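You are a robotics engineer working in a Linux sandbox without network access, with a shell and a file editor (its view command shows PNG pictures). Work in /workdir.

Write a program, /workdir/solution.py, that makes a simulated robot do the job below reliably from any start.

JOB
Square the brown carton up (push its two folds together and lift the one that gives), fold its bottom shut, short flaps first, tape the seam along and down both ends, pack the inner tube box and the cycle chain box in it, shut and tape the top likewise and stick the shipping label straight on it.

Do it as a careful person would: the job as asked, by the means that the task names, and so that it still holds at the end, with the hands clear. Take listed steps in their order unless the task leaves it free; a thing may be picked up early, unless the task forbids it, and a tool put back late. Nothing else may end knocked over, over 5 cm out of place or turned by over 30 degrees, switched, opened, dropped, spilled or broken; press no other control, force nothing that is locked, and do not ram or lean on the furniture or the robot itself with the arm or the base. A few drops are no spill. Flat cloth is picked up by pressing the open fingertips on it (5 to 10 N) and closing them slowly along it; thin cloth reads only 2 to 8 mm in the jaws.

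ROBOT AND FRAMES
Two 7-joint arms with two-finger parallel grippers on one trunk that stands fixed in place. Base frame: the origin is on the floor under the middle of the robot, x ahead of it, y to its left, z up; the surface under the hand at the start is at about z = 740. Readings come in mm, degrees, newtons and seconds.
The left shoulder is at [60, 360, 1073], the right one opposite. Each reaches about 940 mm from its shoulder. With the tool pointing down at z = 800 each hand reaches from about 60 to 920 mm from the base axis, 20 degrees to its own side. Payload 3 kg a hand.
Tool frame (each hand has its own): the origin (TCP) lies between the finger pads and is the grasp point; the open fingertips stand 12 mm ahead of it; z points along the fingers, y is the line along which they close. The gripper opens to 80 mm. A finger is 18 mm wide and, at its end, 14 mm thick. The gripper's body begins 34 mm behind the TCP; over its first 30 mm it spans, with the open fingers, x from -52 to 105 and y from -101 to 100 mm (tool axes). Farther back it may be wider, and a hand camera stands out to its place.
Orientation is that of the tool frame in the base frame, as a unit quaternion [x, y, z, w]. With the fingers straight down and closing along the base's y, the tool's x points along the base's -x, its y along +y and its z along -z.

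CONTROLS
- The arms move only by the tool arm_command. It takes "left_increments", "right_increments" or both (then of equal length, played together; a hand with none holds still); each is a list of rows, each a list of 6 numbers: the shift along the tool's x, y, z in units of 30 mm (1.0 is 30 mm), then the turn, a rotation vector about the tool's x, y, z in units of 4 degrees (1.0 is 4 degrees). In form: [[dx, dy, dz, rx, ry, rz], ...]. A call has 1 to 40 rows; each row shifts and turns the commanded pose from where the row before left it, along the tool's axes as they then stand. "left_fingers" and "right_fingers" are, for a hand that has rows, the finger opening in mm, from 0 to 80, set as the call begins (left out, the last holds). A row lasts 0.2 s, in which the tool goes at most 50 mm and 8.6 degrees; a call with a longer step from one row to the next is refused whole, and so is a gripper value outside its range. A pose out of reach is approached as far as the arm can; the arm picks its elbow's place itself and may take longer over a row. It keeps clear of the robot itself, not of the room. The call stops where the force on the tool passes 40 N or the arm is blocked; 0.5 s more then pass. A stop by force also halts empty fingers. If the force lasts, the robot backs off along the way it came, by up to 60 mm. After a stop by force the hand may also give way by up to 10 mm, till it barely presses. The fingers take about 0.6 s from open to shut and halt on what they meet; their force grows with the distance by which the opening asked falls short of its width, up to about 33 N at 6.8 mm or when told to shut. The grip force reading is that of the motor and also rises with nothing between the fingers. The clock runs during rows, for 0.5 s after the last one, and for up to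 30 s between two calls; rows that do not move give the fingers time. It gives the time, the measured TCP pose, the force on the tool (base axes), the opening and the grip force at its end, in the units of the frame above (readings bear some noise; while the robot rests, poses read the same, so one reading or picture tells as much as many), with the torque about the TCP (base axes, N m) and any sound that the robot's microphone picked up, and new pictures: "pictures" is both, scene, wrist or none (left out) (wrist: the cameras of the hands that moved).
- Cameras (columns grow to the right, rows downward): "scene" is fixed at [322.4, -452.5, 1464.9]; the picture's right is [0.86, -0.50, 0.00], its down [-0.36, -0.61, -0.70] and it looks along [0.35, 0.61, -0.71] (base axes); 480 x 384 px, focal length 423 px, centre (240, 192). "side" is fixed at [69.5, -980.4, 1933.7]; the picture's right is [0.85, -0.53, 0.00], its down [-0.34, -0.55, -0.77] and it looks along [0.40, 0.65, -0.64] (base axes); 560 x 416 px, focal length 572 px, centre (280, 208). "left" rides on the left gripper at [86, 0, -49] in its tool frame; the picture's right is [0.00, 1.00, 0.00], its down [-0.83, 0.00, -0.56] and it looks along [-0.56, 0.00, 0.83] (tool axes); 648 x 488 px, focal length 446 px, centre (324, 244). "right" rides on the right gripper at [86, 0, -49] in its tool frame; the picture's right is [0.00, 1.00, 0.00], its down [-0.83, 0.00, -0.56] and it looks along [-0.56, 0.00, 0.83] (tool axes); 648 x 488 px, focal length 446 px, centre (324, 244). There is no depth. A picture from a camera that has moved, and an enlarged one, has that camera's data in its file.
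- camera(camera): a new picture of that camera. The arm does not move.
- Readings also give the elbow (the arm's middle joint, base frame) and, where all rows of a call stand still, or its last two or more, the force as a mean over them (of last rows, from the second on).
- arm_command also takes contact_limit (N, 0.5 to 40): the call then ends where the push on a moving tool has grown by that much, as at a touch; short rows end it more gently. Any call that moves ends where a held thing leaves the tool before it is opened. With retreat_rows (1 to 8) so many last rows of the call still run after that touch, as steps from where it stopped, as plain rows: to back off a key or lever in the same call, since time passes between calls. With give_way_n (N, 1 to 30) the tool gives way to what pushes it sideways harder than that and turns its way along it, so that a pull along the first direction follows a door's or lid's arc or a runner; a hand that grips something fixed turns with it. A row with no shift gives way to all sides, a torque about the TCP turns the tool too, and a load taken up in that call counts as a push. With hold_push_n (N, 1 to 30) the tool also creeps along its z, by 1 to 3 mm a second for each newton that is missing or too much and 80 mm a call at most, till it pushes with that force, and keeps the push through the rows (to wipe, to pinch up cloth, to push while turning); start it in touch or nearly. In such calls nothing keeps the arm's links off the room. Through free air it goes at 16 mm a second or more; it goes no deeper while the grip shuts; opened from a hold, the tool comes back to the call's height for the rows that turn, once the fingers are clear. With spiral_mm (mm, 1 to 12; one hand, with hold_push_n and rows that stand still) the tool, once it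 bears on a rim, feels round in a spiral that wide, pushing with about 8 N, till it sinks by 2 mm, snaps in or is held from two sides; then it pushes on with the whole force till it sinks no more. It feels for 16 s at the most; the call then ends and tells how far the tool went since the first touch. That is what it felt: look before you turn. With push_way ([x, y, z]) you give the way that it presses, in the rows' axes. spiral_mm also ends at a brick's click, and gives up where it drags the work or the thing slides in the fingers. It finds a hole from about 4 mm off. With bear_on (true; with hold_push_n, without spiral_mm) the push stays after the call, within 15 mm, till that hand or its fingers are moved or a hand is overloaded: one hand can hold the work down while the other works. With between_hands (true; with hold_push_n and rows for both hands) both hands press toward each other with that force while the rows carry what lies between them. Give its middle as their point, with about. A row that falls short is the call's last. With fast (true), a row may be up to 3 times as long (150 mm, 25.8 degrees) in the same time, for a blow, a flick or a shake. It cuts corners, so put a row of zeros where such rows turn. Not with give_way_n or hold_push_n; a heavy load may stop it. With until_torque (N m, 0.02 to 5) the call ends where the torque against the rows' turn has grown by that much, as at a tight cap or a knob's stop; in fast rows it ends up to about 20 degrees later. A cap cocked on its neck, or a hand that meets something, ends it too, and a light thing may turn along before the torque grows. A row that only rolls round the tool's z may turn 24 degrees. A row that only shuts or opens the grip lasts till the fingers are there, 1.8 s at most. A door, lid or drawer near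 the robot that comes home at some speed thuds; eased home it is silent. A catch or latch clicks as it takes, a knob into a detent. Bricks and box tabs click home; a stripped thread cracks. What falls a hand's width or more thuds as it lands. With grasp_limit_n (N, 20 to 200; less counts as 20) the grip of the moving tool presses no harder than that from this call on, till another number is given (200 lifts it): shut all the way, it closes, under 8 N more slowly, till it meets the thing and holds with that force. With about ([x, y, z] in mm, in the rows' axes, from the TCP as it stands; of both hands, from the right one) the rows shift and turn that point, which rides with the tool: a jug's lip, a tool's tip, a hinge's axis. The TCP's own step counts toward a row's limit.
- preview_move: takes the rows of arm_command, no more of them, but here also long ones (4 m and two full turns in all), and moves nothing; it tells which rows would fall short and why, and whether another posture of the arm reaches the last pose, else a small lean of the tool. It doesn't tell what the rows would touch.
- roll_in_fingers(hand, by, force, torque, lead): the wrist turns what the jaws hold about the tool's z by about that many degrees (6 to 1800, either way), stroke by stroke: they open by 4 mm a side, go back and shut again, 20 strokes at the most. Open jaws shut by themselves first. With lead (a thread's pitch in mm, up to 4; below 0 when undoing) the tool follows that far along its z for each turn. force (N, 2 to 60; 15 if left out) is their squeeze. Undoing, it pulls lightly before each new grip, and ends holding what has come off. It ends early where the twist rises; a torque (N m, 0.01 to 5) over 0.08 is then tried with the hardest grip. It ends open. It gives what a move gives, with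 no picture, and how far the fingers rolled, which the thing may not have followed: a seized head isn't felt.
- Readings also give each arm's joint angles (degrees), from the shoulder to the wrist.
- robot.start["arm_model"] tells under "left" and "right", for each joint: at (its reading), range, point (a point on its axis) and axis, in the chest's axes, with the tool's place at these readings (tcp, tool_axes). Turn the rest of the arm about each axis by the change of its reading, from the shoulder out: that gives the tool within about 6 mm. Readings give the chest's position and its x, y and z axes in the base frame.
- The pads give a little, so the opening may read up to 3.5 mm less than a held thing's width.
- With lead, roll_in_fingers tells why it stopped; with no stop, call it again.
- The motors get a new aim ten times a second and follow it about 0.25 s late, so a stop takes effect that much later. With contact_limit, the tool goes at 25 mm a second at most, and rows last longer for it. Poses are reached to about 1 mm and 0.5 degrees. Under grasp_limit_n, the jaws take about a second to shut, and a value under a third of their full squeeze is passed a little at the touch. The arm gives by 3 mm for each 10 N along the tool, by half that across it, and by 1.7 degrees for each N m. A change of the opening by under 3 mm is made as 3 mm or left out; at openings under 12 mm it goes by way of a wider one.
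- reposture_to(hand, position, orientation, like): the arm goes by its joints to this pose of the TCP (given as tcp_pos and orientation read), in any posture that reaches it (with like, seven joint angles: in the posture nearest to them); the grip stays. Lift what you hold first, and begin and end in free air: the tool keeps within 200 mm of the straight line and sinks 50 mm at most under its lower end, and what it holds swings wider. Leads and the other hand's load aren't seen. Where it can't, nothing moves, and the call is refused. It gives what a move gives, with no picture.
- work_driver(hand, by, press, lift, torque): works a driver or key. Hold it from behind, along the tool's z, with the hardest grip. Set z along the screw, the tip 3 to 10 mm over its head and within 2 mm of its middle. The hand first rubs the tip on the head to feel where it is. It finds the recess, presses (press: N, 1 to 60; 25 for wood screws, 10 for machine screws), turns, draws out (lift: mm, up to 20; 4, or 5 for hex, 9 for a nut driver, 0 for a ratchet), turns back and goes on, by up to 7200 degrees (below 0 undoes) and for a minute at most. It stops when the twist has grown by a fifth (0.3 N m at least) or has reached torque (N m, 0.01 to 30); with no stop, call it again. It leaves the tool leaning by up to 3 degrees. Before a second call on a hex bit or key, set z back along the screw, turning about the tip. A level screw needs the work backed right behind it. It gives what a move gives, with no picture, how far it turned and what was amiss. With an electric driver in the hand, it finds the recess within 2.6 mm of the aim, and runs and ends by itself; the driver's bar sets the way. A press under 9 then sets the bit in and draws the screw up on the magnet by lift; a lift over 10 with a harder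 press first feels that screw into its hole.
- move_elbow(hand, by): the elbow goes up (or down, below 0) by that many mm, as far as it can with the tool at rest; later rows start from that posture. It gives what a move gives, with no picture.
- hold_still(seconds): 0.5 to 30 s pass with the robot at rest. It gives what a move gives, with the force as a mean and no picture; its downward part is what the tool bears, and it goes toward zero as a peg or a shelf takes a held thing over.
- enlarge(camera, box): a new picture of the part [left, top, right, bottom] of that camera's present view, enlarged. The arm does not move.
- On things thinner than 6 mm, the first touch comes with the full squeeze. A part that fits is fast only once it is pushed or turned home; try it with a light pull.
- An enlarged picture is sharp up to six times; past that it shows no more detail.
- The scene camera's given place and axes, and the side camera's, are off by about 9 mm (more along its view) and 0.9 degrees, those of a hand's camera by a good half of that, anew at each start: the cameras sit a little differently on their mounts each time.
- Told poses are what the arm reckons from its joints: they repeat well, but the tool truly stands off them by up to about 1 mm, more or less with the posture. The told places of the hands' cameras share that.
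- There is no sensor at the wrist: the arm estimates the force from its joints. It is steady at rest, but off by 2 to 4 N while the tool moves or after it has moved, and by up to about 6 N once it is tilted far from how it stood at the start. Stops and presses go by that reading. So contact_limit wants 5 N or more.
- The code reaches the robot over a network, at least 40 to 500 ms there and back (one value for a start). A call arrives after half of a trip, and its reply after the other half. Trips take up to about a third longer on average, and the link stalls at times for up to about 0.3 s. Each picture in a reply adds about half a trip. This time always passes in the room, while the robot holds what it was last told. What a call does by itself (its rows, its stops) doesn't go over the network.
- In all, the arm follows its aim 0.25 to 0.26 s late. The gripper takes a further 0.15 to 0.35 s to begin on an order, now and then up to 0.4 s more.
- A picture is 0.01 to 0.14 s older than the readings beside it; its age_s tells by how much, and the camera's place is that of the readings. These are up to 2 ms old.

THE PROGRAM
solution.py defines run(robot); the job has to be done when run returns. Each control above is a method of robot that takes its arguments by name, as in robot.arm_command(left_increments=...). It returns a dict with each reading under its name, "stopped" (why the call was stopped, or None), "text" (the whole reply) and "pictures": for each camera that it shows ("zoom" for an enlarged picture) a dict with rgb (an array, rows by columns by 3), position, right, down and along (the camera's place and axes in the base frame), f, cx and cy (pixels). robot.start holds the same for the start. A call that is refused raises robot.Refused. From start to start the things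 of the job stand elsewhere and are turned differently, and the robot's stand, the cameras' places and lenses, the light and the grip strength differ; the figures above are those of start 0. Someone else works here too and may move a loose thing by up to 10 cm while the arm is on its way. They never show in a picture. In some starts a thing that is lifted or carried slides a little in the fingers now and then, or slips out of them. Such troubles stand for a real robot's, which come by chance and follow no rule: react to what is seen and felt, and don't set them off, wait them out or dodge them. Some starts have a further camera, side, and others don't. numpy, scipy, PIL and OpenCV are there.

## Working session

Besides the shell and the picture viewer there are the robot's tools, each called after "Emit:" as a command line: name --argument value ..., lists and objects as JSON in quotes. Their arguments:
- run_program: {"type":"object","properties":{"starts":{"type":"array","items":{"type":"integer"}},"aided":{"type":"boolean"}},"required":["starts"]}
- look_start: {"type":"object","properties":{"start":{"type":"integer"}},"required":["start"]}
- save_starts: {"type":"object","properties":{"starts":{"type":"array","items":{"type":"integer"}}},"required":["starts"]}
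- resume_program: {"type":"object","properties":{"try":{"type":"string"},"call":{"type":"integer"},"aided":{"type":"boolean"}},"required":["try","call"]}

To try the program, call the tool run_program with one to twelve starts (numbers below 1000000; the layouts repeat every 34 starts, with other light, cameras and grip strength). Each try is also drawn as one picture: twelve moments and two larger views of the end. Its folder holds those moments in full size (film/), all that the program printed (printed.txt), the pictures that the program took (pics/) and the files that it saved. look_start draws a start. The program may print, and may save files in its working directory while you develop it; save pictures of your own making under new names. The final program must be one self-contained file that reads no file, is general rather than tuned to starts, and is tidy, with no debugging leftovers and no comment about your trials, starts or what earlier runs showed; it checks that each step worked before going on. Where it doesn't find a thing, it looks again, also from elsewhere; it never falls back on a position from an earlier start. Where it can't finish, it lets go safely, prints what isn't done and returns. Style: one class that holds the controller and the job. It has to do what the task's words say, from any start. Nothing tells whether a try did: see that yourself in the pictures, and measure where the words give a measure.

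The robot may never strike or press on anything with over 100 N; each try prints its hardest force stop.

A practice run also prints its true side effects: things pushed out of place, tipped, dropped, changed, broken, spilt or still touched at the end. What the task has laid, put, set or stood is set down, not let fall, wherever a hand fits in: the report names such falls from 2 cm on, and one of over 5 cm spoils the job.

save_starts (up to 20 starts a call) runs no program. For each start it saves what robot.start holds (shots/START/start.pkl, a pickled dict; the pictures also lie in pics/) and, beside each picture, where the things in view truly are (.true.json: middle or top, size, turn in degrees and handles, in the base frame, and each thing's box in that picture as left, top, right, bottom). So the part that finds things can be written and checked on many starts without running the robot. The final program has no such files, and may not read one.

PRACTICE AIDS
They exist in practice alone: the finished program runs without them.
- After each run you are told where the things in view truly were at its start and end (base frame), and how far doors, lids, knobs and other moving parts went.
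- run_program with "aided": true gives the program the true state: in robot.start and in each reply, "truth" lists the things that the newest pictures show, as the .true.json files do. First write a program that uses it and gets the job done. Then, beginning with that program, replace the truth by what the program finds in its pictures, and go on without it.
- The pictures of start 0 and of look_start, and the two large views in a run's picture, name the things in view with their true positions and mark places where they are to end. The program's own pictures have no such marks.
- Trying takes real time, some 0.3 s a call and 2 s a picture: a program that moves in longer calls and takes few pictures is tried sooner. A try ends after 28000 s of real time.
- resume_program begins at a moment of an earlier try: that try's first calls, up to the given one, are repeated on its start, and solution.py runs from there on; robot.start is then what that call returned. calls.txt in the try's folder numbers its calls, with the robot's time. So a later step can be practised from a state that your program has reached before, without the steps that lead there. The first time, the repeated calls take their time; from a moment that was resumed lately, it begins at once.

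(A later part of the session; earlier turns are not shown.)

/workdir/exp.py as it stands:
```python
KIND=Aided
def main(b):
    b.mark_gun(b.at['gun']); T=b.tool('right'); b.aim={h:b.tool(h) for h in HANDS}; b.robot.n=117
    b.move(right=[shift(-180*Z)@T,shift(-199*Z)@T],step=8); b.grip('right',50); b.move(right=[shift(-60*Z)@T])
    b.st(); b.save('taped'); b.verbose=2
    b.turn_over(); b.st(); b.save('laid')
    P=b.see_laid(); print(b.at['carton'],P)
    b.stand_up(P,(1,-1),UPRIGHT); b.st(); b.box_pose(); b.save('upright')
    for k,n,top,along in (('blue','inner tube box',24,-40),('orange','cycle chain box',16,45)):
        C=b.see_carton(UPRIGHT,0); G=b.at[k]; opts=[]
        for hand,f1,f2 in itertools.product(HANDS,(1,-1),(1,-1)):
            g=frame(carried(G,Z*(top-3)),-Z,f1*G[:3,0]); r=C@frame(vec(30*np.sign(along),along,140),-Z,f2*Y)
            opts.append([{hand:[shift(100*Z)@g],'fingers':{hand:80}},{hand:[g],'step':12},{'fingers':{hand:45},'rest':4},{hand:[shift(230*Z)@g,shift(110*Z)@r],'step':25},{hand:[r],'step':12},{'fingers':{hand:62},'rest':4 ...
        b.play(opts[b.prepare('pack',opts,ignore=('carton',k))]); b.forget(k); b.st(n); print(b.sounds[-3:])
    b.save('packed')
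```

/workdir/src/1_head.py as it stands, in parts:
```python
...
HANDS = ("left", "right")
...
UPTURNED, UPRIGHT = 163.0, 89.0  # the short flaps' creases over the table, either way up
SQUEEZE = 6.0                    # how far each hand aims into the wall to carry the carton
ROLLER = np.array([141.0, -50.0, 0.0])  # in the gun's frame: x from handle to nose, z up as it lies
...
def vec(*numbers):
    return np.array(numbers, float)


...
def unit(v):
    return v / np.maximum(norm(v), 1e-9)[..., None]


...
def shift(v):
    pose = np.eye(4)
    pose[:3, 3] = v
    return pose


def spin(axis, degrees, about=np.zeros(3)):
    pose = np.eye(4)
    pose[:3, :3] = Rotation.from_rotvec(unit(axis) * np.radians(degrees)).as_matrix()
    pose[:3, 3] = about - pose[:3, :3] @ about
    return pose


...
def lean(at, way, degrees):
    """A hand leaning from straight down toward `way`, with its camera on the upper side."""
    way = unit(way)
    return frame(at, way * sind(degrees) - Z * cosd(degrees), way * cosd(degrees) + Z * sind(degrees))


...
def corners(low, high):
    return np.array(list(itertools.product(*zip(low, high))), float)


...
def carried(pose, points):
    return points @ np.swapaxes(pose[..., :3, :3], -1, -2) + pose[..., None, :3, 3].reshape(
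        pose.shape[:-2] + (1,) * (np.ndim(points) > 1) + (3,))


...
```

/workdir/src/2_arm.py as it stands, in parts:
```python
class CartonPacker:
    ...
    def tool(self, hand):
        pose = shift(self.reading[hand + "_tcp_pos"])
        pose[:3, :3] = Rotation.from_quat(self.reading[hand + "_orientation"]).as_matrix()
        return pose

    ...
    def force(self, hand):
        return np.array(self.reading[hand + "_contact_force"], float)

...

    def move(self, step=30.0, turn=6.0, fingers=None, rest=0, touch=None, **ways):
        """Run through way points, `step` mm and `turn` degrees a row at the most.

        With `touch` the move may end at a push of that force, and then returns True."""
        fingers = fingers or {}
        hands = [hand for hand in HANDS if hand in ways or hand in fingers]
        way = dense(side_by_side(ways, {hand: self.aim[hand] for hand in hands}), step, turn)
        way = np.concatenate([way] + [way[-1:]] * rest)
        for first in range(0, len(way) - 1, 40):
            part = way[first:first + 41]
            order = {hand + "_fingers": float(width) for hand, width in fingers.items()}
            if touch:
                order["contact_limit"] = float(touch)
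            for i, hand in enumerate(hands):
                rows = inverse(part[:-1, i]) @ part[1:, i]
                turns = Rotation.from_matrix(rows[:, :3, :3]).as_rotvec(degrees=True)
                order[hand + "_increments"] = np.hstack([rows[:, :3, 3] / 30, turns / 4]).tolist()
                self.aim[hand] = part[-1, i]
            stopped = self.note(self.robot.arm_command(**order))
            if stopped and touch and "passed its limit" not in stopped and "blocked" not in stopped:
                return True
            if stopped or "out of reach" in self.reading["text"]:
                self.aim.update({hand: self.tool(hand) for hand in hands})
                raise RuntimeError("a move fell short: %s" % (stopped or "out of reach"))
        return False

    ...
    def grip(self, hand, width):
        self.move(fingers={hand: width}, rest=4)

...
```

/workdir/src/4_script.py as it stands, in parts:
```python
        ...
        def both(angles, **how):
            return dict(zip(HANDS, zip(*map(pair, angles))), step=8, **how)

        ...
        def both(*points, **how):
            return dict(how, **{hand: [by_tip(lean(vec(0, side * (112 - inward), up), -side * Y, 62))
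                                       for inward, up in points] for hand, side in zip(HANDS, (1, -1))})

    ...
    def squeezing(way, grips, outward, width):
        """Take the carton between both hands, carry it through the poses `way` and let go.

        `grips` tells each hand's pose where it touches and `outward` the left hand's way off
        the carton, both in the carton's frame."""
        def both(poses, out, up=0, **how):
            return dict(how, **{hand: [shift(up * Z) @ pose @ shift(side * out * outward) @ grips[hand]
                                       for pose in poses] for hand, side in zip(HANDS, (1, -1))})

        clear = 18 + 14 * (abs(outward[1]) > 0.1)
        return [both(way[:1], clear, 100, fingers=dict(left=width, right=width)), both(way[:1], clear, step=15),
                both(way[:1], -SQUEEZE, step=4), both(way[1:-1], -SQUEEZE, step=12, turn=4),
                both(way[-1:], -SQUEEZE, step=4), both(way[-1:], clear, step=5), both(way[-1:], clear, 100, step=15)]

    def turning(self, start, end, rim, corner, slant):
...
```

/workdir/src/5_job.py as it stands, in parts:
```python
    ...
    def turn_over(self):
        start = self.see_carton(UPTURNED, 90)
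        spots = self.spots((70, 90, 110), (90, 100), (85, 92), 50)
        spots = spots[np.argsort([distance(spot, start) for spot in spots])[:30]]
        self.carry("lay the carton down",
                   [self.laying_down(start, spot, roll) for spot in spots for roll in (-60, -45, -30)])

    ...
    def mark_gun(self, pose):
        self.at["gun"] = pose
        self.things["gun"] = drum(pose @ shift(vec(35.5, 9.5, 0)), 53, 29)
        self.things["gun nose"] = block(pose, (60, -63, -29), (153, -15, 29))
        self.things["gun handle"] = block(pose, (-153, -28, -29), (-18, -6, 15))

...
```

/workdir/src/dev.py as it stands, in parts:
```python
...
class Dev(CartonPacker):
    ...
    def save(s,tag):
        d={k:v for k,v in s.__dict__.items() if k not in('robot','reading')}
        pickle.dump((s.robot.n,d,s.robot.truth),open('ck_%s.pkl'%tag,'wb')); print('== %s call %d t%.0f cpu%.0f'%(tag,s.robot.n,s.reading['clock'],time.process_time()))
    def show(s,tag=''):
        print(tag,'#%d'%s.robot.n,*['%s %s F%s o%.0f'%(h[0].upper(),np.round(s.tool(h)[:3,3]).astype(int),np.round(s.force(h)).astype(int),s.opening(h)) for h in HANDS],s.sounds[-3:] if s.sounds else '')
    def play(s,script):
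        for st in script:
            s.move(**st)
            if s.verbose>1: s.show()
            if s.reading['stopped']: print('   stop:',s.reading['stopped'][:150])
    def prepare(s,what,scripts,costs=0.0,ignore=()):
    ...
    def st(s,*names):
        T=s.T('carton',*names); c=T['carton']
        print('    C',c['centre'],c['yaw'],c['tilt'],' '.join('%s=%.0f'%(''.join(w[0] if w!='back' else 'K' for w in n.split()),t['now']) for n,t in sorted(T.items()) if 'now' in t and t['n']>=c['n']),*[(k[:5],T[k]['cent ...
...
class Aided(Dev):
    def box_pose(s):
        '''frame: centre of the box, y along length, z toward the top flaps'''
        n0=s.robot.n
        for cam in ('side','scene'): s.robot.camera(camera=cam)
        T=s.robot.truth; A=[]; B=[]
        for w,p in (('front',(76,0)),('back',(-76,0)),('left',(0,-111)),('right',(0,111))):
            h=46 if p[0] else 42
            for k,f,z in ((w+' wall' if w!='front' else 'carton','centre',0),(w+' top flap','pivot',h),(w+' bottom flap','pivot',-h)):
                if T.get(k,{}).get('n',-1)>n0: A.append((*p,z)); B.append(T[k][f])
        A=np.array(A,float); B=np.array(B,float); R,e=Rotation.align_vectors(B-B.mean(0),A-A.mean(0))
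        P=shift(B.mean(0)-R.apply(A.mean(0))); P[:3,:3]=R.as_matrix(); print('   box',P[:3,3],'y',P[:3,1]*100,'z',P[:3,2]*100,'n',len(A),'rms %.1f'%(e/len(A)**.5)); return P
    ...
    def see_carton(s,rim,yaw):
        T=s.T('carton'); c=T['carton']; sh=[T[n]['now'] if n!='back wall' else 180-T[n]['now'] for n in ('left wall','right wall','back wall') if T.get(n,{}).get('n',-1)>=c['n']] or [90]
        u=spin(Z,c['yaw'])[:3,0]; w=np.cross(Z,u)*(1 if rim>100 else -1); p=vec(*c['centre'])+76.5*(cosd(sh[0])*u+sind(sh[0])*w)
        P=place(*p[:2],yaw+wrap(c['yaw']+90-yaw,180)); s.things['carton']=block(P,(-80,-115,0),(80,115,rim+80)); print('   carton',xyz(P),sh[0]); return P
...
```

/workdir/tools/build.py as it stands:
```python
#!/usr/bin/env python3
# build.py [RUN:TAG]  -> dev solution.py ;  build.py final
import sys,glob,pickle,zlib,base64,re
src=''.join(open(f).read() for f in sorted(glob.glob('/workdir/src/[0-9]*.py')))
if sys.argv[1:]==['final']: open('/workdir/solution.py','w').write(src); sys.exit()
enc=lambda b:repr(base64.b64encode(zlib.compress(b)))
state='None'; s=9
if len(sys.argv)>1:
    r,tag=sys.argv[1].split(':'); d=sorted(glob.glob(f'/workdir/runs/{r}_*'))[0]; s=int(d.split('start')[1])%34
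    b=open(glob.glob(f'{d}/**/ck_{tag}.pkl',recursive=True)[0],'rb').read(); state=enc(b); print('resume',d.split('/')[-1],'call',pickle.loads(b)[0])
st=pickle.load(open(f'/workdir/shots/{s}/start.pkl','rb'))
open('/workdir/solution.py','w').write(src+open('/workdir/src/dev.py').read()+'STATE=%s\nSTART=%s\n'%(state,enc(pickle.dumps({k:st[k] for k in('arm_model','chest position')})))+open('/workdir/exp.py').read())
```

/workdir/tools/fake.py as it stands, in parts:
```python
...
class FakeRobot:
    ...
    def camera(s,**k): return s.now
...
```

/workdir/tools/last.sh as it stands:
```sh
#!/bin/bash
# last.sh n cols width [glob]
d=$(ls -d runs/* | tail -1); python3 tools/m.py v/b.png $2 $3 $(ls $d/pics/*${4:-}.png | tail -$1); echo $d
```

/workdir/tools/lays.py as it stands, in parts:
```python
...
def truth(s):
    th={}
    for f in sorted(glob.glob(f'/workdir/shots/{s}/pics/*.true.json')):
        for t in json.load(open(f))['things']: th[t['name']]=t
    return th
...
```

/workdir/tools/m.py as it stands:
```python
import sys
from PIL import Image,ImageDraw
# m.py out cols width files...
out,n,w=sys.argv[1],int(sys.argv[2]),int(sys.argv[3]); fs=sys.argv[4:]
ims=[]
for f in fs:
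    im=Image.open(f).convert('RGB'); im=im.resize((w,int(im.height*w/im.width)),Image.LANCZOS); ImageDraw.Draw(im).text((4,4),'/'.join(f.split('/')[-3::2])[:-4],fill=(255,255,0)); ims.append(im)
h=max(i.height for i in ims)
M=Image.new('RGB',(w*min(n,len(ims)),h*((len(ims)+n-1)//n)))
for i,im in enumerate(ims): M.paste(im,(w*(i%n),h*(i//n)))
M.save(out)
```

View /workdir/v/b.png

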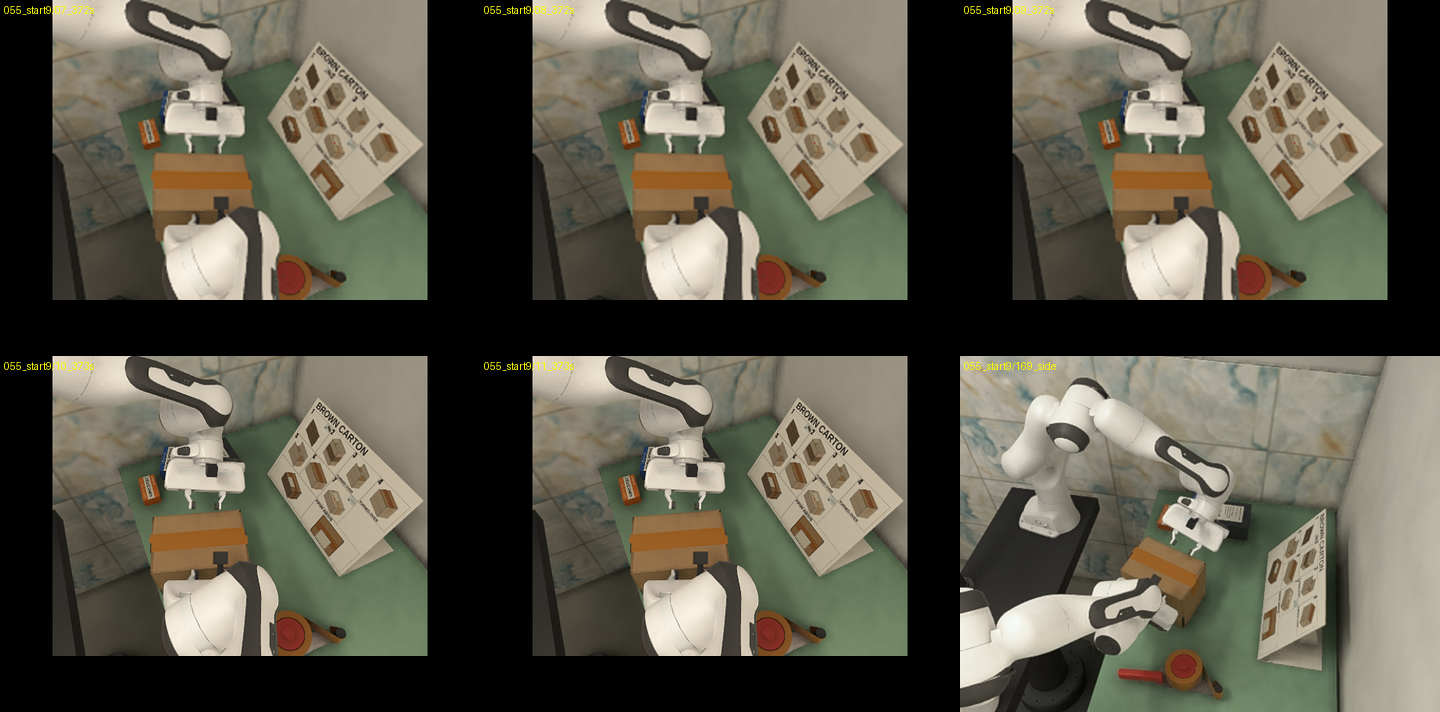

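```bash
cd /workdir && python3 - <<'E'
p='src/2_arm.py'; s=open(p).read()
s=s.replace("rest=0, touch=None, **ways):","rest=0, touch=None, squeeze=None, **ways):")
s=s.replace("""                order["contact_limit"] = float(touch)
""","""                order["contact_limit"] = float(touch)
            if squeeze:
                order.update(hold_push_n=float(squeeze), between_hands=True)
""")
open(p,'w').write(s)
p='src/4_script.py'; s=open(p).read()
s=s.replace("""                both(way[:1], -SQUEEZE, step=4), both(way[1:-1], -SQUEEZE, step=12, turn=4),
                both(way[-1:], -SQUEEZE, step=4), both(way[-1:], clear, step=5), both(way[-1:], clear, 100, step=15)]
""","""                both(way[:1], 0, step=4), both(way[:1], 0, rest=6, squeeze=SQUEEZE),
                both(way[1:-1], 0, step=12, turn=4, squeeze=SQUEEZE), both(way[-1:], 0, step=4, squeeze=SQUEEZE),
                both(way[-1:], clear + 6, step=5), both(way[-1:], clear + 6, 100, step=15)]
""")
open(p,'w').write(s)
p='src/1_head.py'; s=open(p).read()
s=s.replace("SQUEEZE = 6.0                    # how far each hand aims into the wall to carry the carton","SQUEEZE = 12.0                   # the force with which both hands carry the carton")
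open(p,'w').write(s)
p='src/dev.py'; s=open(p).read()
s=s.replace("""            if s.verbose>1: s.show()
""","""            if s.verbose>1: s.show(''.join('%s%s'%(h[0],np.round(s.aim[h][:3,3]-s.tool(h)[:3,3]).astype(int)) for h in HANDS if h in st))
""")
open(p,'w').write(s)
s=open('exp.py').read()
s=s.replace("""    b.mark_gun(b.at['gun']); T=b.tool('right'); b.aim={h:b.tool(h) for h in HANDS}; b.robot.n=117
    b.move(right=[shift(-180*Z)@T,shift(-199*Z)@T],step=8); b.grip('right',50); b.move(right=[shift(-60*Z)@T])
    b.st(); b.save('taped'); b.verbose=2
""","""    b.verbose=2
""")
open('exp.py','w').write(s)
E
python3 tools/build.py 055:taped
```

```text
resume 055_start9 call 121
```

Emit:
resume_program --try "055_start9" --call 121 --aided true

```text
start 9: the program ran to its end; ended at 468 s after 51 calls; force stops 0; side effects: none; picture: runs/056_start9/film.png
truly, at the start (base frame, mm): brown carton middle [578.0, 195.0, 742.0], turned -90.0 degrees; inner tube box middle [561.0, 505.0, 764.0], turned -116.0 degrees; brown carton inside top [538.0, 195.0, 818.0], turned -90.0 degrees; cycle chain box middle [463.0, 425.0, 756.0], turned -95.0 degrees; shipping label middle [683.0, 435.0, 815.0], turned -90.0 degrees; brown carton back bottom flap middle [494.0, 45.0, 751.0], turned to 0.0 degrees (shut 90.0, open 0.0); brown carton back wall middle [578.0, 45.0, 751.0], turned to 178.0 degrees (shut 90.0, open 0.0); brown carton front bottom flap middle [494.0, 195.0, 742.0], turned to 0.0 degrees (shut 90.0, open 0.0); brown carton left bottom flap middle [498.0, 230.0, 748.0], turned to 0.0 degrees (shut 90.0, open 0.0); brown carton left wall middle [578.0, 230.0, 748.0], turned to 2.0 degrees (shut 90.0, open 0.0); brown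 carton back top flap middle [662.0, 45.0, 751.0], turned to 0.0 degrees (shut 90.0, open 0.0); brown carton front top flap middle [662.0, 195.0, 742.0], turned to 0.0 degrees (shut 90.0, open 0.0); red tape gun middle [602.0, -183.0, 769.0], turned 5.0 degrees; brown carton left top flap middle [658.0, 230.0, 748.0], turned to 0.0 degrees (shut 90.0, open 0.0)
truly, at the end (base frame, mm): brown carton middle [579.0, 164.0, 861.0], turned 179.0 degrees; inner tube box middle [540.0, 281.0, 764.0], turned -180.0 degrees; brown carton inside top [577.0, 87.0, 901.0], turned 179.0 degrees; cycle chain box middle [625.0, 222.0, 756.0], turned -180.0 degrees; shipping label middle [683.0, 435.0, 815.0], turned -90.0 degrees; brown carton front bottom flap middle [578.0, 126.0, 907.0], turned to 90.0 degrees (shut 90.0, open 0.0); brown carton left bottom flap middle [654.0, 83.0, 903.0], turned to 89.9 degrees (shut 90.0, open 0.0); brown carton back bottom flap middle [582.0, 48.0, 907.0], turned to 90.2 degrees (shut 90.0, open 0.0); brown carton right bottom flap middle [507.0, 90.0, 903.0], turned to 89.9 degrees (shut 90.0, open 0.0); brown carton left wall middle [692.0, 84.0, 861.0], turned to 92.3 degrees (shut 90.0, open 0.0); brown carton front top flap middle [579.0, 164.0, 778.0], turned to -0.7 degrees (shut 90.0, open 0.0); brown carton right wall middle [468.0, 90.0, 861.0], turned to 92.3 degrees (shut 90.0, open 0.0); brown carton back wall middle [581.0, 10.0, 861.0], turned to 87.7 degrees (shut 90.0, open 0.0); brown carton left top flap middle [692.0, 84.0, 782.0], turned to -0.0 degrees (shut 90.0, open 0.0); brown carton right top flap middle [469.0, 90.0, 782.0], turned to 0.0 degrees (shut 90.0, open 0.0); brown carton back top flap middle [581.0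, 11.0, 778.0], turned to 1.2 degrees (shut 90.0, open 0.0)
truly, parts that move: brown carton back bottom flap turns from 90 (shut) to 0 (open) degrees: 0 at the start, 0 to 90.2 on the way, 90.2 at the end; brown carton back wall turns from 90 (shut) to 0 (open) degrees: 178 at the start, 87.7 to 178 on the way, 87.7 at the end; brown carton front bottom flap turns from 90 (shut) to 0 (open) degrees: 0 at the start, 0 to 90.1 on the way, 90 at the end; brown carton left bottom flap turns from 90 (shut) to 0 (open) degrees: 0 at the start, 0 to 89.9 on the way, 89.9 at the end; brown carton left wall turns from 90 (shut) to 0 (open) degrees: 2 at the start, 2 to 92.3 on the way, 92.3 at the end; brown carton back top flap turns from 90 (shut) to 0 (open) degrees: 0 at the start, -3.7 to 1.2 on the way, 1.2 at the end; brown carton front top flap turns from 90 (shut) to 0 (open) degrees: 0 at the start, -0.7 to 4.4 on the way, -0.7 at the end; brown carton left top flap turns from 90 (shut) to 0 (open) degrees: 0 at the start, 0 to 0 on the way, -0 at the end
450 1270] F[ 1 -1 -3] o50 
 #143 L [582  25 965] F[1 0 2] o0 R [ 280 -450 1270] F[ 1 -1 -3] o50 
l[-1  1 -1] #144 L [538  80 923] F[-2  2  6] o0 R [ 280 -450 1270] F[ 2 -2 -2] o50 
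l[0 0 0] #145 L [539  80 923] F[2 2 2] o0 R [ 280 -450 1270] F[ 2 -1 -2] o50 
   stop: stopped in row 2 (left hand): the force on the tool changed by as much as was asked; the commanded pose now lies on the row's line, as far along as th
 #146 L [538  80 923] F[2 2 1] o40 R [ 280 -450 1270] F[ 2 -1 -2] o50 
l[1 0 1] #147 L [543  59 947] F[ 1  2 -1] o40 R [ 280 -450 1270] F[ 1 -1 -2] o50 
    C [578.0, 175.0, 861.0] 180.0 90 Kbf=90 Ktf=0 Kw=88 fbf=90 ftf=0 lbf=90 ltf=-0 lw=92 rbf=90 rtf=0 rw=92
   box [581.   98.  861.3] y [-100.    -1.2    0. ] z [  0.   0. 100.] n 12 rms 71.5
== upright call 150 t418 cpu12
   carton (581,251,740|-90) 92.3
  pack: option 1/8 score 1.4 cpu 0.1 #153
l[0 0 0] #154 L [561 505 884] F[0 0 1] o80 R [ 280 -450 1270] F[ 1  0 -1] o50 
l[ 1 -1  1] #155 L [560 506 784] F[ 2 -1  2] o80 R [ 280 -450 1270] F[ 3  0 -2] o50 
 #156 L [560 505 784] F[ 1 -2  2] o51 R [ 280 -450 1270] F[ 3  0 -2] o50 
l[1 1 2] #157 L [540 281 988] F[ 0  1 -1] o51 R [ 280 -450 1270] F[ 2 -2 -1] o50 
l[1 0 2] #158 L [540 281 878] F[ 1 -1 -1] o51 R [ 280 -450 1270] F[ 2 -1 -1] o50 
 #159 L [540 281 879] F[ 0 -1  2] o62 R [ 280 -450 1270] F[ 2 -1 -1] o50 ['thud']
l[0 0 2] #160 L [541 281 988] F[-1  0  0] o62 R [ 280 -450 1270] F[ 2 -1 -1] o50 ['thud']
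    C [578.0, 175.0, 861.0] 180.0 90 Kbf=90 Kw=88 fbf=90 ftf=0 lbf=90 ltf=-0 lw=92 rbf=90 rtf=0 rw=92 ('inner', [540.0, 281.0, 764.0], -180.0, 0)
['thud']
   carton (581,251,740|-90) 92.3
  pack: option 1/8 score 19.6 cpu 0.1 #164
l[0 0 0] #165 L [463 425 869] F[ 0 -2  1] o80 R [ 280 -450 1270] F[ 0  0 -2] o50 ['thud']
l[1 0 0] #166 L [462 425 769] F[ 1 -1  0] o80 R [ 280 -450 1270] F[ 0  0 -1] o50 ['thud']
 #167 L [462 425 769] F[ 2 -1  1] o53 R [ 280 -450 1270] F[ 0  0 -1] o50 ['thud']
l[0 1 0] #168 L [626 221 990] F[ 1  0 -2] o53 R [ 280 -450 1270] F[ 0 -1 -2] o50 ['thud']
l[1 0 0] #169 L [626 222 880] F[-1  0 -1] o53 R [ 280 -450 1270] F[ 0 -1 -1] o50 ['thud']
 #170 L [625 222 880] F[0 0 1] o62 R [ 280 -450 1270] F[ 0 -1 -1] o50 ['thud', 'thud']
l[0 0 0] #171 L [626 222 990] F[2 2 0] o62 R [ 280 -450 1270] F[ 2 -1 -2] o50 ['thud', 'thud']
    C [579.0, 164.0, 861.0] 179.0 90 Kbf=90 Ktf=1 Kw=88 fbf=90 ftf=-1 lbf=90 ltf=-0 lw=92 rbf=90 rtf=0 rw=92 ('cycle', [625.0, 222.0, 756.0], -180.0, 0)
['thud', 'thud']
== packed call 172 t467 cpu12
```

```bash
cd /workdir && head -24 runs/056_start9/printed.txt | cut -c1-170
```

```text
   carton (570,23,740|83) 92.3
  lay the carton down: option 25/90 score 17.1 cpu 0.9 #126
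l[0 0 0]r[0 0 0] #127 L [566 126 968] F[-1  0  2] o50 R [541 -76 968] F[-1  2 -2] o50 
l[0 1 0]r[1 0 0] #128 L [566 126 868] F[ 2 -1  5] o50 R [541 -77 868] F[ 0  3 -4] o50 
l[-2 -9  0]r[0 9 1] #129 L [566 117 868] F[ 2 14  3] o50 R [543 -68 867] F[ -2 -13  -3] o50 
l[-2 -8  0]r[0 9 1] #130 L [566 117 868] F[ 2 12  3] o50 R [543 -68 867] F[ -2 -13  -2] o50 
l[-1 -8 -4]r[-1  9 -5] #131 L [594 192 887] F[-7 13 15] o52 R [594   7 888] F[ -2 -17  10] o52 
l[-1 -8 -1]r[-1  9  0] #132 L [594 193 868] F[-1 12  4] o50 R [594   6 867] F[  2 -12   0] o50 
l[ 1 -2  1]r[1 2 0] #133 L [592 211 866] F[ 1 -2  2] o50 R [592 -11 867] F[ 0 -1 -1] o50 
l[ 1 -2  1]r[1 3 0] #134 L [592 210 966] F[-1  1  3] o50 R [592 -11 967] F[ 1  0 -2] o50 
    C [578.0, 176.0, 861.0] 180.0 90 Kbf=90 Ktf=-1 Kw=88 fbf=90 ftf=1 lbf=90 ltf=-0 lw=92 rbf=90 rw=92
== laid call 135 t378 cpu2
   box [581.   99.7 861.3] y [-100.    -1.4    0. ] z [  0.   0. 100.] n 12 rms 71.5
[[  0.   0.  -1. 634.]
 [  1.  -0.   0. 100.]
 [  0.  -1.  -0. 851.]
 [  0.   0.   0.   1.]] [[ -0.   -1.    0.  581. ]
 [  1.   -0.    0.   99.7]
 [  0.    0.    1.  813.3]
 [  0.    0.    0.    1. ]]
  stand the carton up: option 10/128 score 19.5 cpu 0.8 #140
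l[0 0 0] #141 L [ 605   25 1021] F[2 1 0] o60 R [ 280 -450 1270] F[ 1 -1 -2] o50 
l[0 0 0] #142 L [582  25 965] F[0 0 2] o60 R [ 280 -450 1270] F[ 1 -1 -3] o50 
 #143 L [582  25 965] F[1 0 2] o0 R [ 280 -450 1270] F[ 1 -1 -3] o50 
```

View /workdir/runs/056_start9/film.png

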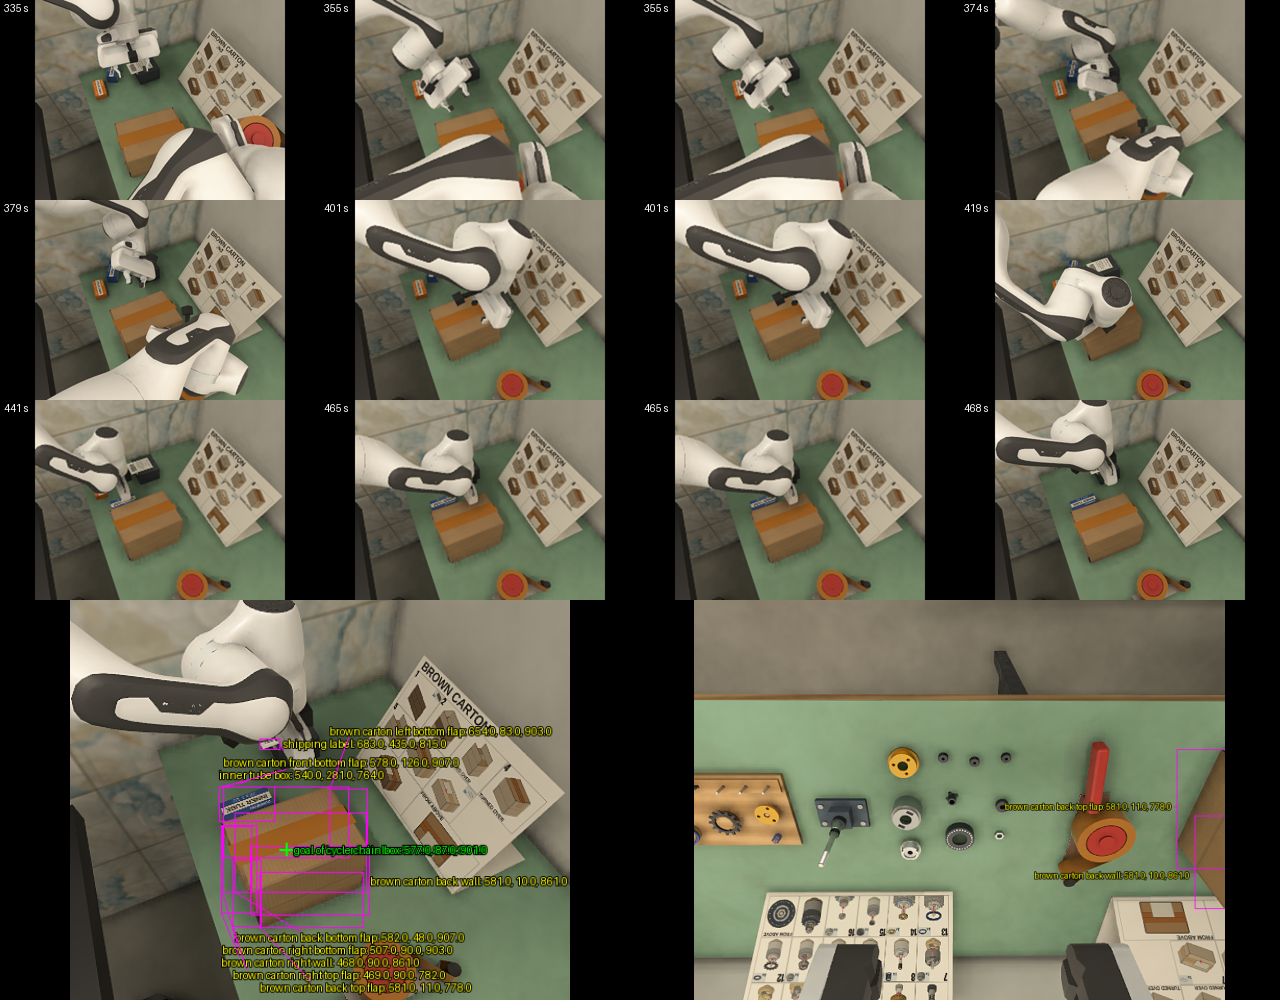

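```bash
cd /workdir && sed -i "s/('left',(0,-111)),('right',(0,111))/('left',(0,111)),('right',(0,-111))/" src/dev.py && cp exp.py exp_pack.py && cat > exp.py <<'E'
KIND=Aided
def main(b):
    b.verbose=2
    def play(script):
        for i,st in enumerate(script):
            if i==4:
                for k in range(0,10,2):
                    b.move(**dict(st,left=st['left'][k:k+2],right=st['right'][k:k+2])); b.show(); P=b.box_pose(); print('     hand y',b.tool('left')[:3,1]*100,b.tool('right')[:3,1]*100,b.reading['left_ft_torque'],b.reading['right_ft_torque'])
                raise SystemExit
            b.move(**st); b.show()
    b.play=play
    try: b.turn_over()
    except SystemExit: pass
E
python3 tools/build.py 055:taped
```

```text
resume 055_start9 call 121
```

Emit:
resume_program --try "055_start9" --call 121 --aided true

```text
start 9: the program ran to its end; ended at 380 s after 24 calls; force stops 0; side effects: spares carton is still touched; spares carton back is still touched; picture: runs/057_start9/film.png
truly, at the start (base frame, mm): brown carton middle [578.0, 195.0, 742.0], turned -90.0 degrees; inner tube box middle [561.0, 505.0, 764.0], turned -116.0 degrees; brown carton inside top [538.0, 195.0, 818.0], turned -90.0 degrees; cycle chain box middle [463.0, 425.0, 756.0], turned -95.0 degrees; shipping label middle [683.0, 435.0, 815.0], turned -90.0 degrees; brown carton back bottom flap middle [494.0, 45.0, 751.0], turned to 0.0 degrees (shut 90.0, open 0.0); brown carton back wall middle [578.0, 45.0, 751.0], turned to 178.0 degrees (shut 90.0, open 0.0); brown carton front bottom flap middle [494.0, 195.0, 742.0], turned to 0.0 degrees (shut 90.0, open 0.0); brown carton left bottom flap middle [498.0, 230.0, 748.0],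 turned to 0.0 degrees (shut 90.0, open 0.0); brown carton left wall middle [578.0, 230.0, 748.0], turned to 2.0 degrees (shut 90.0, open 0.0); brown carton back top flap middle [662.0, 45.0, 751.0], turned to 0.0 degrees (shut 90.0, open 0.0); brown carton front top flap middle [662.0, 195.0, 742.0], turned to 0.0 degrees (shut 90.0, open 0.0); red tape gun middle [602.0, -183.0, 769.0], turned 5.0 degrees; brown carton left top flap middle [658.0, 230.0, 748.0], turned to 0.0 degrees (shut 90.0, open 0.0)
truly, at the end (base frame, mm): brown carton middle [573.0, 177.0, 861.0], turned 180.0 degrees; inner tube box middle [561.0, 505.0, 764.0], turned -116.0 degrees; brown carton inside top [573.0, 100.0, 901.0], turned 180.0 degrees; cycle chain box middle [463.0, 425.0, 756.0], turned -95.0 degrees; shipping label middle [683.0, 435.0, 815.0], turned -90.0 degrees; brown carton back wall middle [579.0, 23.0, 861.0], turned to 87.7 degrees (shut 90.0, open 0.0); brown carton back bottom flap middle [579.0, 61.0, 907.0], turned to 90.2 degrees (shut 90.0, open 0.0); brown carton front bottom flap middle [573.0, 138.0, 907.0], turned to 90.0 degrees (shut 90.0, open 0.0); brown carton back top flap middle [579.0, 22.0, 778.0], turned to -1.2 degrees (shut 90.0, open 0.0); brown carton front top flap middle [573.0, 176.0, 778.0], turned to 0.9 degrees (shut 90.0, open 0.0); brown carton left bottom flap middle [650.0, 98.0, 903.0], turned to 89.9 degrees (shut 90.0, open 0.0); brown carton right bottom flap middle [502.0, 101.0, 903.0], turned to 89.9 degrees (shut 90.0, open 0.0); brown carton left wall middle [688.0, 100.0, 861.0], turned to 92.3 degrees (shut 90.0, open 0.0); brown carton right wall middle [464.0, 100.0, 861.0], turned to 92.3 degrees (shut 90.0,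 open 0.0); brown carton left top flap middle [688.0, 100.0, 782.0], turned to -0.1 degrees (shut 90.0, open 0.0); brown carton right top flap middle [464.0, 100.0, 782.0], turned to 0.1 degrees (shut 90.0, open 0.0)
truly, parts that move: brown carton back bottom flap turns from 90 (shut) to 0 (open) degrees: 0 at the start, 0 to 90.2 on the way, 90.2 at the end; brown carton back wall turns from 90 (shut) to 0 (open) degrees: 178 at the start, 87.7 to 178 on the way, 87.7 at the end; brown carton front bottom flap turns from 90 (shut) to 0 (open) degrees: 0 at the start, 0 to 90.1 on the way, 90 at the end; brown carton left bottom flap turns from 90 (shut) to 0 (open) degrees: 0 at the start, 0 to 89.9 on the way, 89.9 at the end; brown carton left wall turns from 90 (shut) to 0 (open) degrees: 2 at the start, 2 to 92.3 on the way, 92.3 at the end; brown carton back top flap turns from 90 (shut) to 0 (open) degrees: 0 at the start, -1.2 to 0.8 on the way, -1.2 at the end; brown carton front top flap turns from 90 (shut) to 0 (open) degrees: 0 at the start, 0 to 3.9 on the way, 0.9 at the end; brown carton left top flap turns from 90 (shut) to 0 (open) degrees: 0 at the start, -0.1 to 0 on the way, -0.1 at the end
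   carton (570,23,740|83) 92.3
  lay the carton down: option 25/90 score 17.1 cpu 0.8 #126
 #127 L [566 126 968] F[0 0 3] o50 R [541 -77 968] F[ 0  2 -1] o50 
 #128 L [567 127 868] F[ 2 -1  5] o50 R [541 -76 868] F[ 0  3 -4] o50 
 #129 L [565 118 868] F[ 2 14  2] o50 R [544 -68 867] F[ -2 -13  -2] o50 
 #130 L [566 117 867] F[ 2 12  3] o50 R [544 -68 867] F[ -2 -10  -2] o50 
 #131 L [569 125 903] F[ 1 11  1] o50 R [548 -59 904] F[ -1 -12  -5] o50 
   box [571.8  31.3 861.3] y [99.5 -9.7  0.1] z [   0.1   -0.2 -100. ] n 11 rms 2.0
     hand y [-81.4   9.2 -57.3] [81.5 -7.7 57.4] [-0.04, 0.17, -0.65] [0.07, -0.17, 0.59]
 #134 L [575 142 930] F[ 1 10  2] o50 R [559 -42 933] F[  0 -11  -4] o50 
   box [570.8  48.1 875. ] y [ 98.8  -7.6 -13.2] z [-13.3   0.  -99.1] n 11 rms 2.0
     hand y [-96.1   8.6 -26.3] [96.3 -6.7 26. ] [0.07, 0.1, -0.57] [0.3, -0.11, 0.56]
 #137 L [582 159 935] F[-1 12  3] o50 R [572 -26 939] F[ -1 -12  -1] o50 
   box [572.3  66.  886.7] y [ 95.9  -4.7 -27.9] z [-27.9   0.2 -96. ] n 11 rms 2.0
     hand y [-99.5   6.2   8.1] [99.5 -5.  -8.3] [-0.06, -0.01, -0.5] [0.0, 0.09, 0.46]
 #140 L [588 175 919] F[0 7 3] o50 R [584 -10 922] F[ 1 -8 -6] o50 
   box [573.3  82.8 862.2] y [100.   -1.1  -0.3] z [  -0.3    0.2 -100. ] n 11 rms 2.0
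     hand y [-90.7   2.2  42. ] [ 91.2  -4.2 -40.9] [0.08, 0.07, -0.1] [0.37, 0.3, 0.0]
 #143 L [594 193 887] F[-4 13 14] o52 R [594   7 888] F[ -3 -18   8] o52 
   box [576.  100.  861.3] y [100.    1.2   0. ] z [   0.    0. -100.] n 12 rms 2.1
     hand y [-70.9  -0.2  70.5] [ 70.9  -0.1 -70.5] [0.25, 0.08, -0.1] [0.32, 0.29, -0.04]
```

```bash
cd /workdir && tools/last.sh 6 3 520 side
```

```text
runs/057_start9
```

View /workdir/v/b.png

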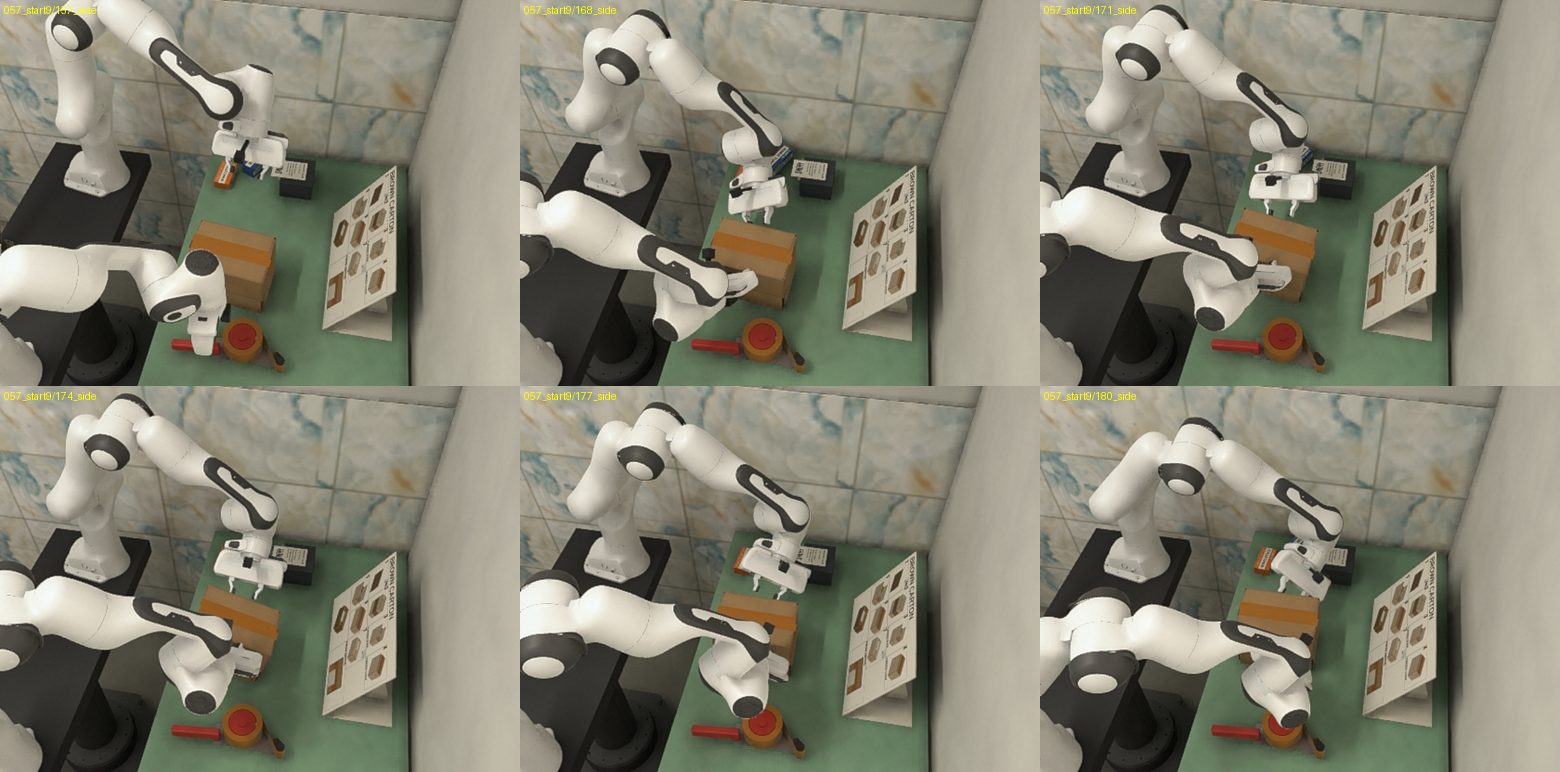

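```bash
cd /workdir && cat > exp.py <<'E'
KIND=Aided
def main(b):
    b.robot.n=130; b.aim={h:b.tool(h) for h in HANDS}
    def up(d,**k):
        b.move(**{h:[shift(d*Z)@b.aim[h]] for h in HANDS},**k); b.robot.camera(camera='scene'); t=b.robot.truth['back wall']; b.show('up %d %s %s'%(d,t['centre'],b.robot.truth['carton']['centre']))
    def inw(d):
        u=unit(b.aim['right'][:3,3]-b.aim['left'][:3,3]); b.move(left=[shift(d*u)@b.aim['left']],right=[shift(-d*u)@b.aim['right']],step=3); b.show('in %d'%d)
    up(5,step=2); up(10,step=2); up(0,rest=25); up(-15,step=2)
    up(15,step=12); up(-15,step=3)
    inw(4); up(15,step=3); up(0,rest=25); up(-15,step=3)
    up(15,step=12); up(-15,step=3)
E
python3 tools/build.py 055:taped
```

```text
resume 055_start9 call 121
```

Emit:
resume_program --try "057_start9" --call 130 --aided true

```text
start 9: the program ran to its end; ended at 399 s after 23 calls; force stops 0; side effects: spares carton is still touched; spares carton back is still touched; picture: runs/058_start9/film.png
truly, at the start (base frame, mm): brown carton middle [578.0, 195.0, 742.0], turned -90.0 degrees; inner tube box middle [561.0, 505.0, 764.0], turned -116.0 degrees; brown carton inside top [538.0, 195.0, 818.0], turned -90.0 degrees; cycle chain box middle [463.0, 425.0, 756.0], turned -95.0 degrees; shipping label middle [683.0, 435.0, 815.0], turned -90.0 degrees; brown carton back bottom flap middle [494.0, 45.0, 751.0], turned to 0.0 degrees (shut 90.0, open 0.0); brown carton back wall middle [578.0, 45.0, 751.0], turned to 178.0 degrees (shut 90.0, open 0.0); brown carton front bottom flap middle [494.0, 195.0, 742.0], turned to 0.0 degrees (shut 90.0, open 0.0); brown carton left bottom flap middle [498.0, 230.0, 748.0], turned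 to 0.0 degrees (shut 90.0, open 0.0); brown carton left wall middle [578.0, 230.0, 748.0], turned to 2.0 degrees (shut 90.0, open 0.0); brown carton back top flap middle [662.0, 45.0, 751.0], turned to 0.0 degrees (shut 90.0, open 0.0); brown carton front top flap middle [662.0, 195.0, 742.0], turned to 0.0 degrees (shut 90.0, open 0.0); red tape gun middle [602.0, -183.0, 769.0], turned 5.0 degrees; brown carton left top flap middle [658.0, 230.0, 748.0], turned to 0.0 degrees (shut 90.0, open 0.0)
truly, at the end (base frame, mm): brown carton middle [576.0, 100.0, 861.0], turned 173.0 degrees; inner tube box middle [561.0, 505.0, 764.0], turned -116.0 degrees; brown carton inside top [567.0, 24.0, 901.0], turned 173.0 degrees; cycle chain box middle [463.0, 425.0, 756.0], turned -95.0 degrees; shipping label middle [683.0, 435.0, 815.0], turned -90.0 degrees; brown carton back wall middle [565.0, -53.0, 861.0], turned to 87.7 degrees (shut 90.0, open 0.0); brown carton front bottom flap middle [572.0, 62.0, 907.0], turned to 90.0 degrees (shut 90.0, open 0.0); brown carton back bottom flap middle [569.0, -15.0, 907.0], turned to 90.1 degrees (shut 90.0, open 0.0); brown carton back top flap middle [565.0, -53.0, 778.0], turned to 0.8 degrees (shut 90.0, open 0.0); brown carton front top flap middle [576.0, 99.0, 778.0], turned to 1.3 degrees (shut 90.0, open 0.0); brown carton right bottom flap middle [497.0, 34.0, 903.0], turned to 89.8 degrees (shut 90.0, open 0.0); brown carton left bottom flap middle [643.0, 13.0, 903.0], turned to 89.8 degrees (shut 90.0, open 0.0); brown carton right wall middle [459.0, 36.0, 861.0], turned to 92.3 degrees (shut 90.0, open 0.0); brown carton left wall middle [682.0, 10.0, 861.0], turned to 92.3 degrees (shut 90.0, open 0.0);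 red tape gun middle [602.0, -188.0, 769.0], turned 21.0 degrees; label feeder middle [709.0, 435.0, 777.0], turned -90.0 degrees
truly, parts that move: brown carton back bottom flap turns from 90 (shut) to 0 (open) degrees: 0 at the start, 0 to 90.2 on the way, 90.1 at the end; brown carton back wall turns from 90 (shut) to 0 (open) degrees: 178 at the start, 87.7 to 178 on the way, 87.7 at the end; brown carton front bottom flap turns from 90 (shut) to 0 (open) degrees: 0 at the start, 0 to 90.1 on the way, 90 at the end; brown carton left bottom flap turns from 90 (shut) to 0 (open) degrees: 0 at the start, 0 to 89.9 on the way, 89.8 at the end; brown carton left wall turns from 90 (shut) to 0 (open) degrees: 2 at the start, 2 to 92.3 on the way, 92.3 at the end; brown carton back top flap turns from 90 (shut) to 0 (open) degrees: 0 at the start, 0 to 0.8 on the way, 0.8 at the end; brown carton front top flap turns from 90 (shut) to 0 (open) degrees: 0 at the start, 0 to 1.5 on the way, 1.3 at the end; brown carton left top flap turns from 90 (shut) to 0 (open) degrees: 0 at the start, 0 to 0 on the way, 0 at the end
up 5 [564.0, -54.0, 861.0] [576.0, 100.0, 861.0] #132 L [565 118 872] F[ 2 14  3] o50 R [543 -67 872] F[ -2 -11  -2] o50 
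up 10 [564.0, -53.0, 861.0] [576.0, 100.0, 861.0] #134 L [565 118 882] F[ 3 14  2] o50 R [543 -67 882] F[ -1 -10  -5] o50 
up 0 [564.0, -53.0, 861.0] [576.0, 100.0, 861.0] #136 L [565 118 883] F[ 2 13  1] o50 R [543 -67 882] F[ -1 -10  -5] o50 
up -15 [564.0, -54.0, 861.0] [576.0, 99.0, 861.0] #138 L [566 117 868] F[ 3 15  3] o50 R [543 -68 868] F[ -1 -12  -1] o50 
up 15 [564.0, -54.0, 861.0] [576.0, 99.0, 861.0] #140 L [565 117 882] F[ 2 14  2] o50 R [543 -68 882] F[ -4 -12  -5] o50 
up -15 [564.0, -54.0, 861.0] [576.0, 100.0, 861.0] #142 L [566 117 868] F[ 1 12  4] o50 R [543 -68 868] F[  0 -11  -4] o50 
in 4 #143 L [566 117 868] F[ 2 18  3] o50 R [544 -67 866] F[  0 -18  -3] o50 
up 15 [565.0, -54.0, 861.0] [576.0, 100.0, 861.0] #145 L [566 117 882] F[ 3 20  2] o50 R [544 -67 882] F[ -3 -19  -3] o50 
up 0 [565.0, -54.0, 861.0] [576.0, 100.0, 861.0] #147 L [565 117 882] F[ 2 20  2] o50 R [543 -67 882] F[ -3 -19  -3] o50 
up -15 [565.0, -54.0, 861.0] [576.0, 100.0, 862.0] #149 L [566 117 868] F[ 2 20  2] o50 R [544 -67 867] F[ -2 -16  -1] o50 
up 15 [565.0, -54.0, 861.0] [576.0, 100.0, 862.0] #151 L [566 117 882] F[ 3 21  2] o50 R [544 -67 882] F[ -5 -18  -4] o50 
up -15 [565.0, -53.0, 861.0] [576.0, 100.0, 861.0] #153 L [566 118 867] F[ 1 18  4] o50 R [544 -67 866] F[ -3 -17  -3] o50
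```

```bash
cd /workdir
cat > exp.py <<'E'
KIND=Aided
def main(b):
    C=b.see_carton(UPTURNED,90); b.st('red tape gun')
    def pose(side,ang,out,up=0,spinz=0):
        T=lean(vec(0,0,125+up),-side*X,ang)@spin(Z,spinz); w=-side*X
        tips=carried(T,corners((-9.5,-39,0),(9.5,39,12.6)))
        return C@shift(w*(-77.5-out-(tips@w).max()))@T
    def both(*a,**k): return {h:[pose(s,*a,**k)] for h,s in zip(HANDS,(1,-1))}
    b.prepare('test',[[both(62,20,100),both(62,20)]],ignore=('carton',))
    b.move(**both(62,20),fingers=dict(left=50,right=50))
    for ang,f in ((62,50),(88,50),(78,50),(45,50),(62,0),(88,0)):
        b.move(**both(ang,15),fingers=dict(left=f,right=f),step=10,turn=4); b.move(**both(ang,-6),step=4); f0=b.force('left')+b.force('right')
        b.move(**both(ang,-6,-6),step=2); b.show('lean %d f %d down dFz %.0f'%(ang,f,(b.force('left')+b.force('right')-f0)[2]))
        b.move(**both(ang,-6,20),step=6); b.robot.camera(camera='scene'); print('     lifted',b.robot.truth['back wall']['centre'],b.robot.truth['carton']['centre'])
        b.move(**both(ang,-6,0),step=4); b.move(**both(ang,15),step=6)
    b.st('red tape gun')
E
python3 tools/build.py 055:taped; python3 tools/m.py v/b.png 3 480 $(ls runs/058_start9/film/* | sed -n '1p;3p;12p')
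```

```text
resume 055_start9 call 121
```

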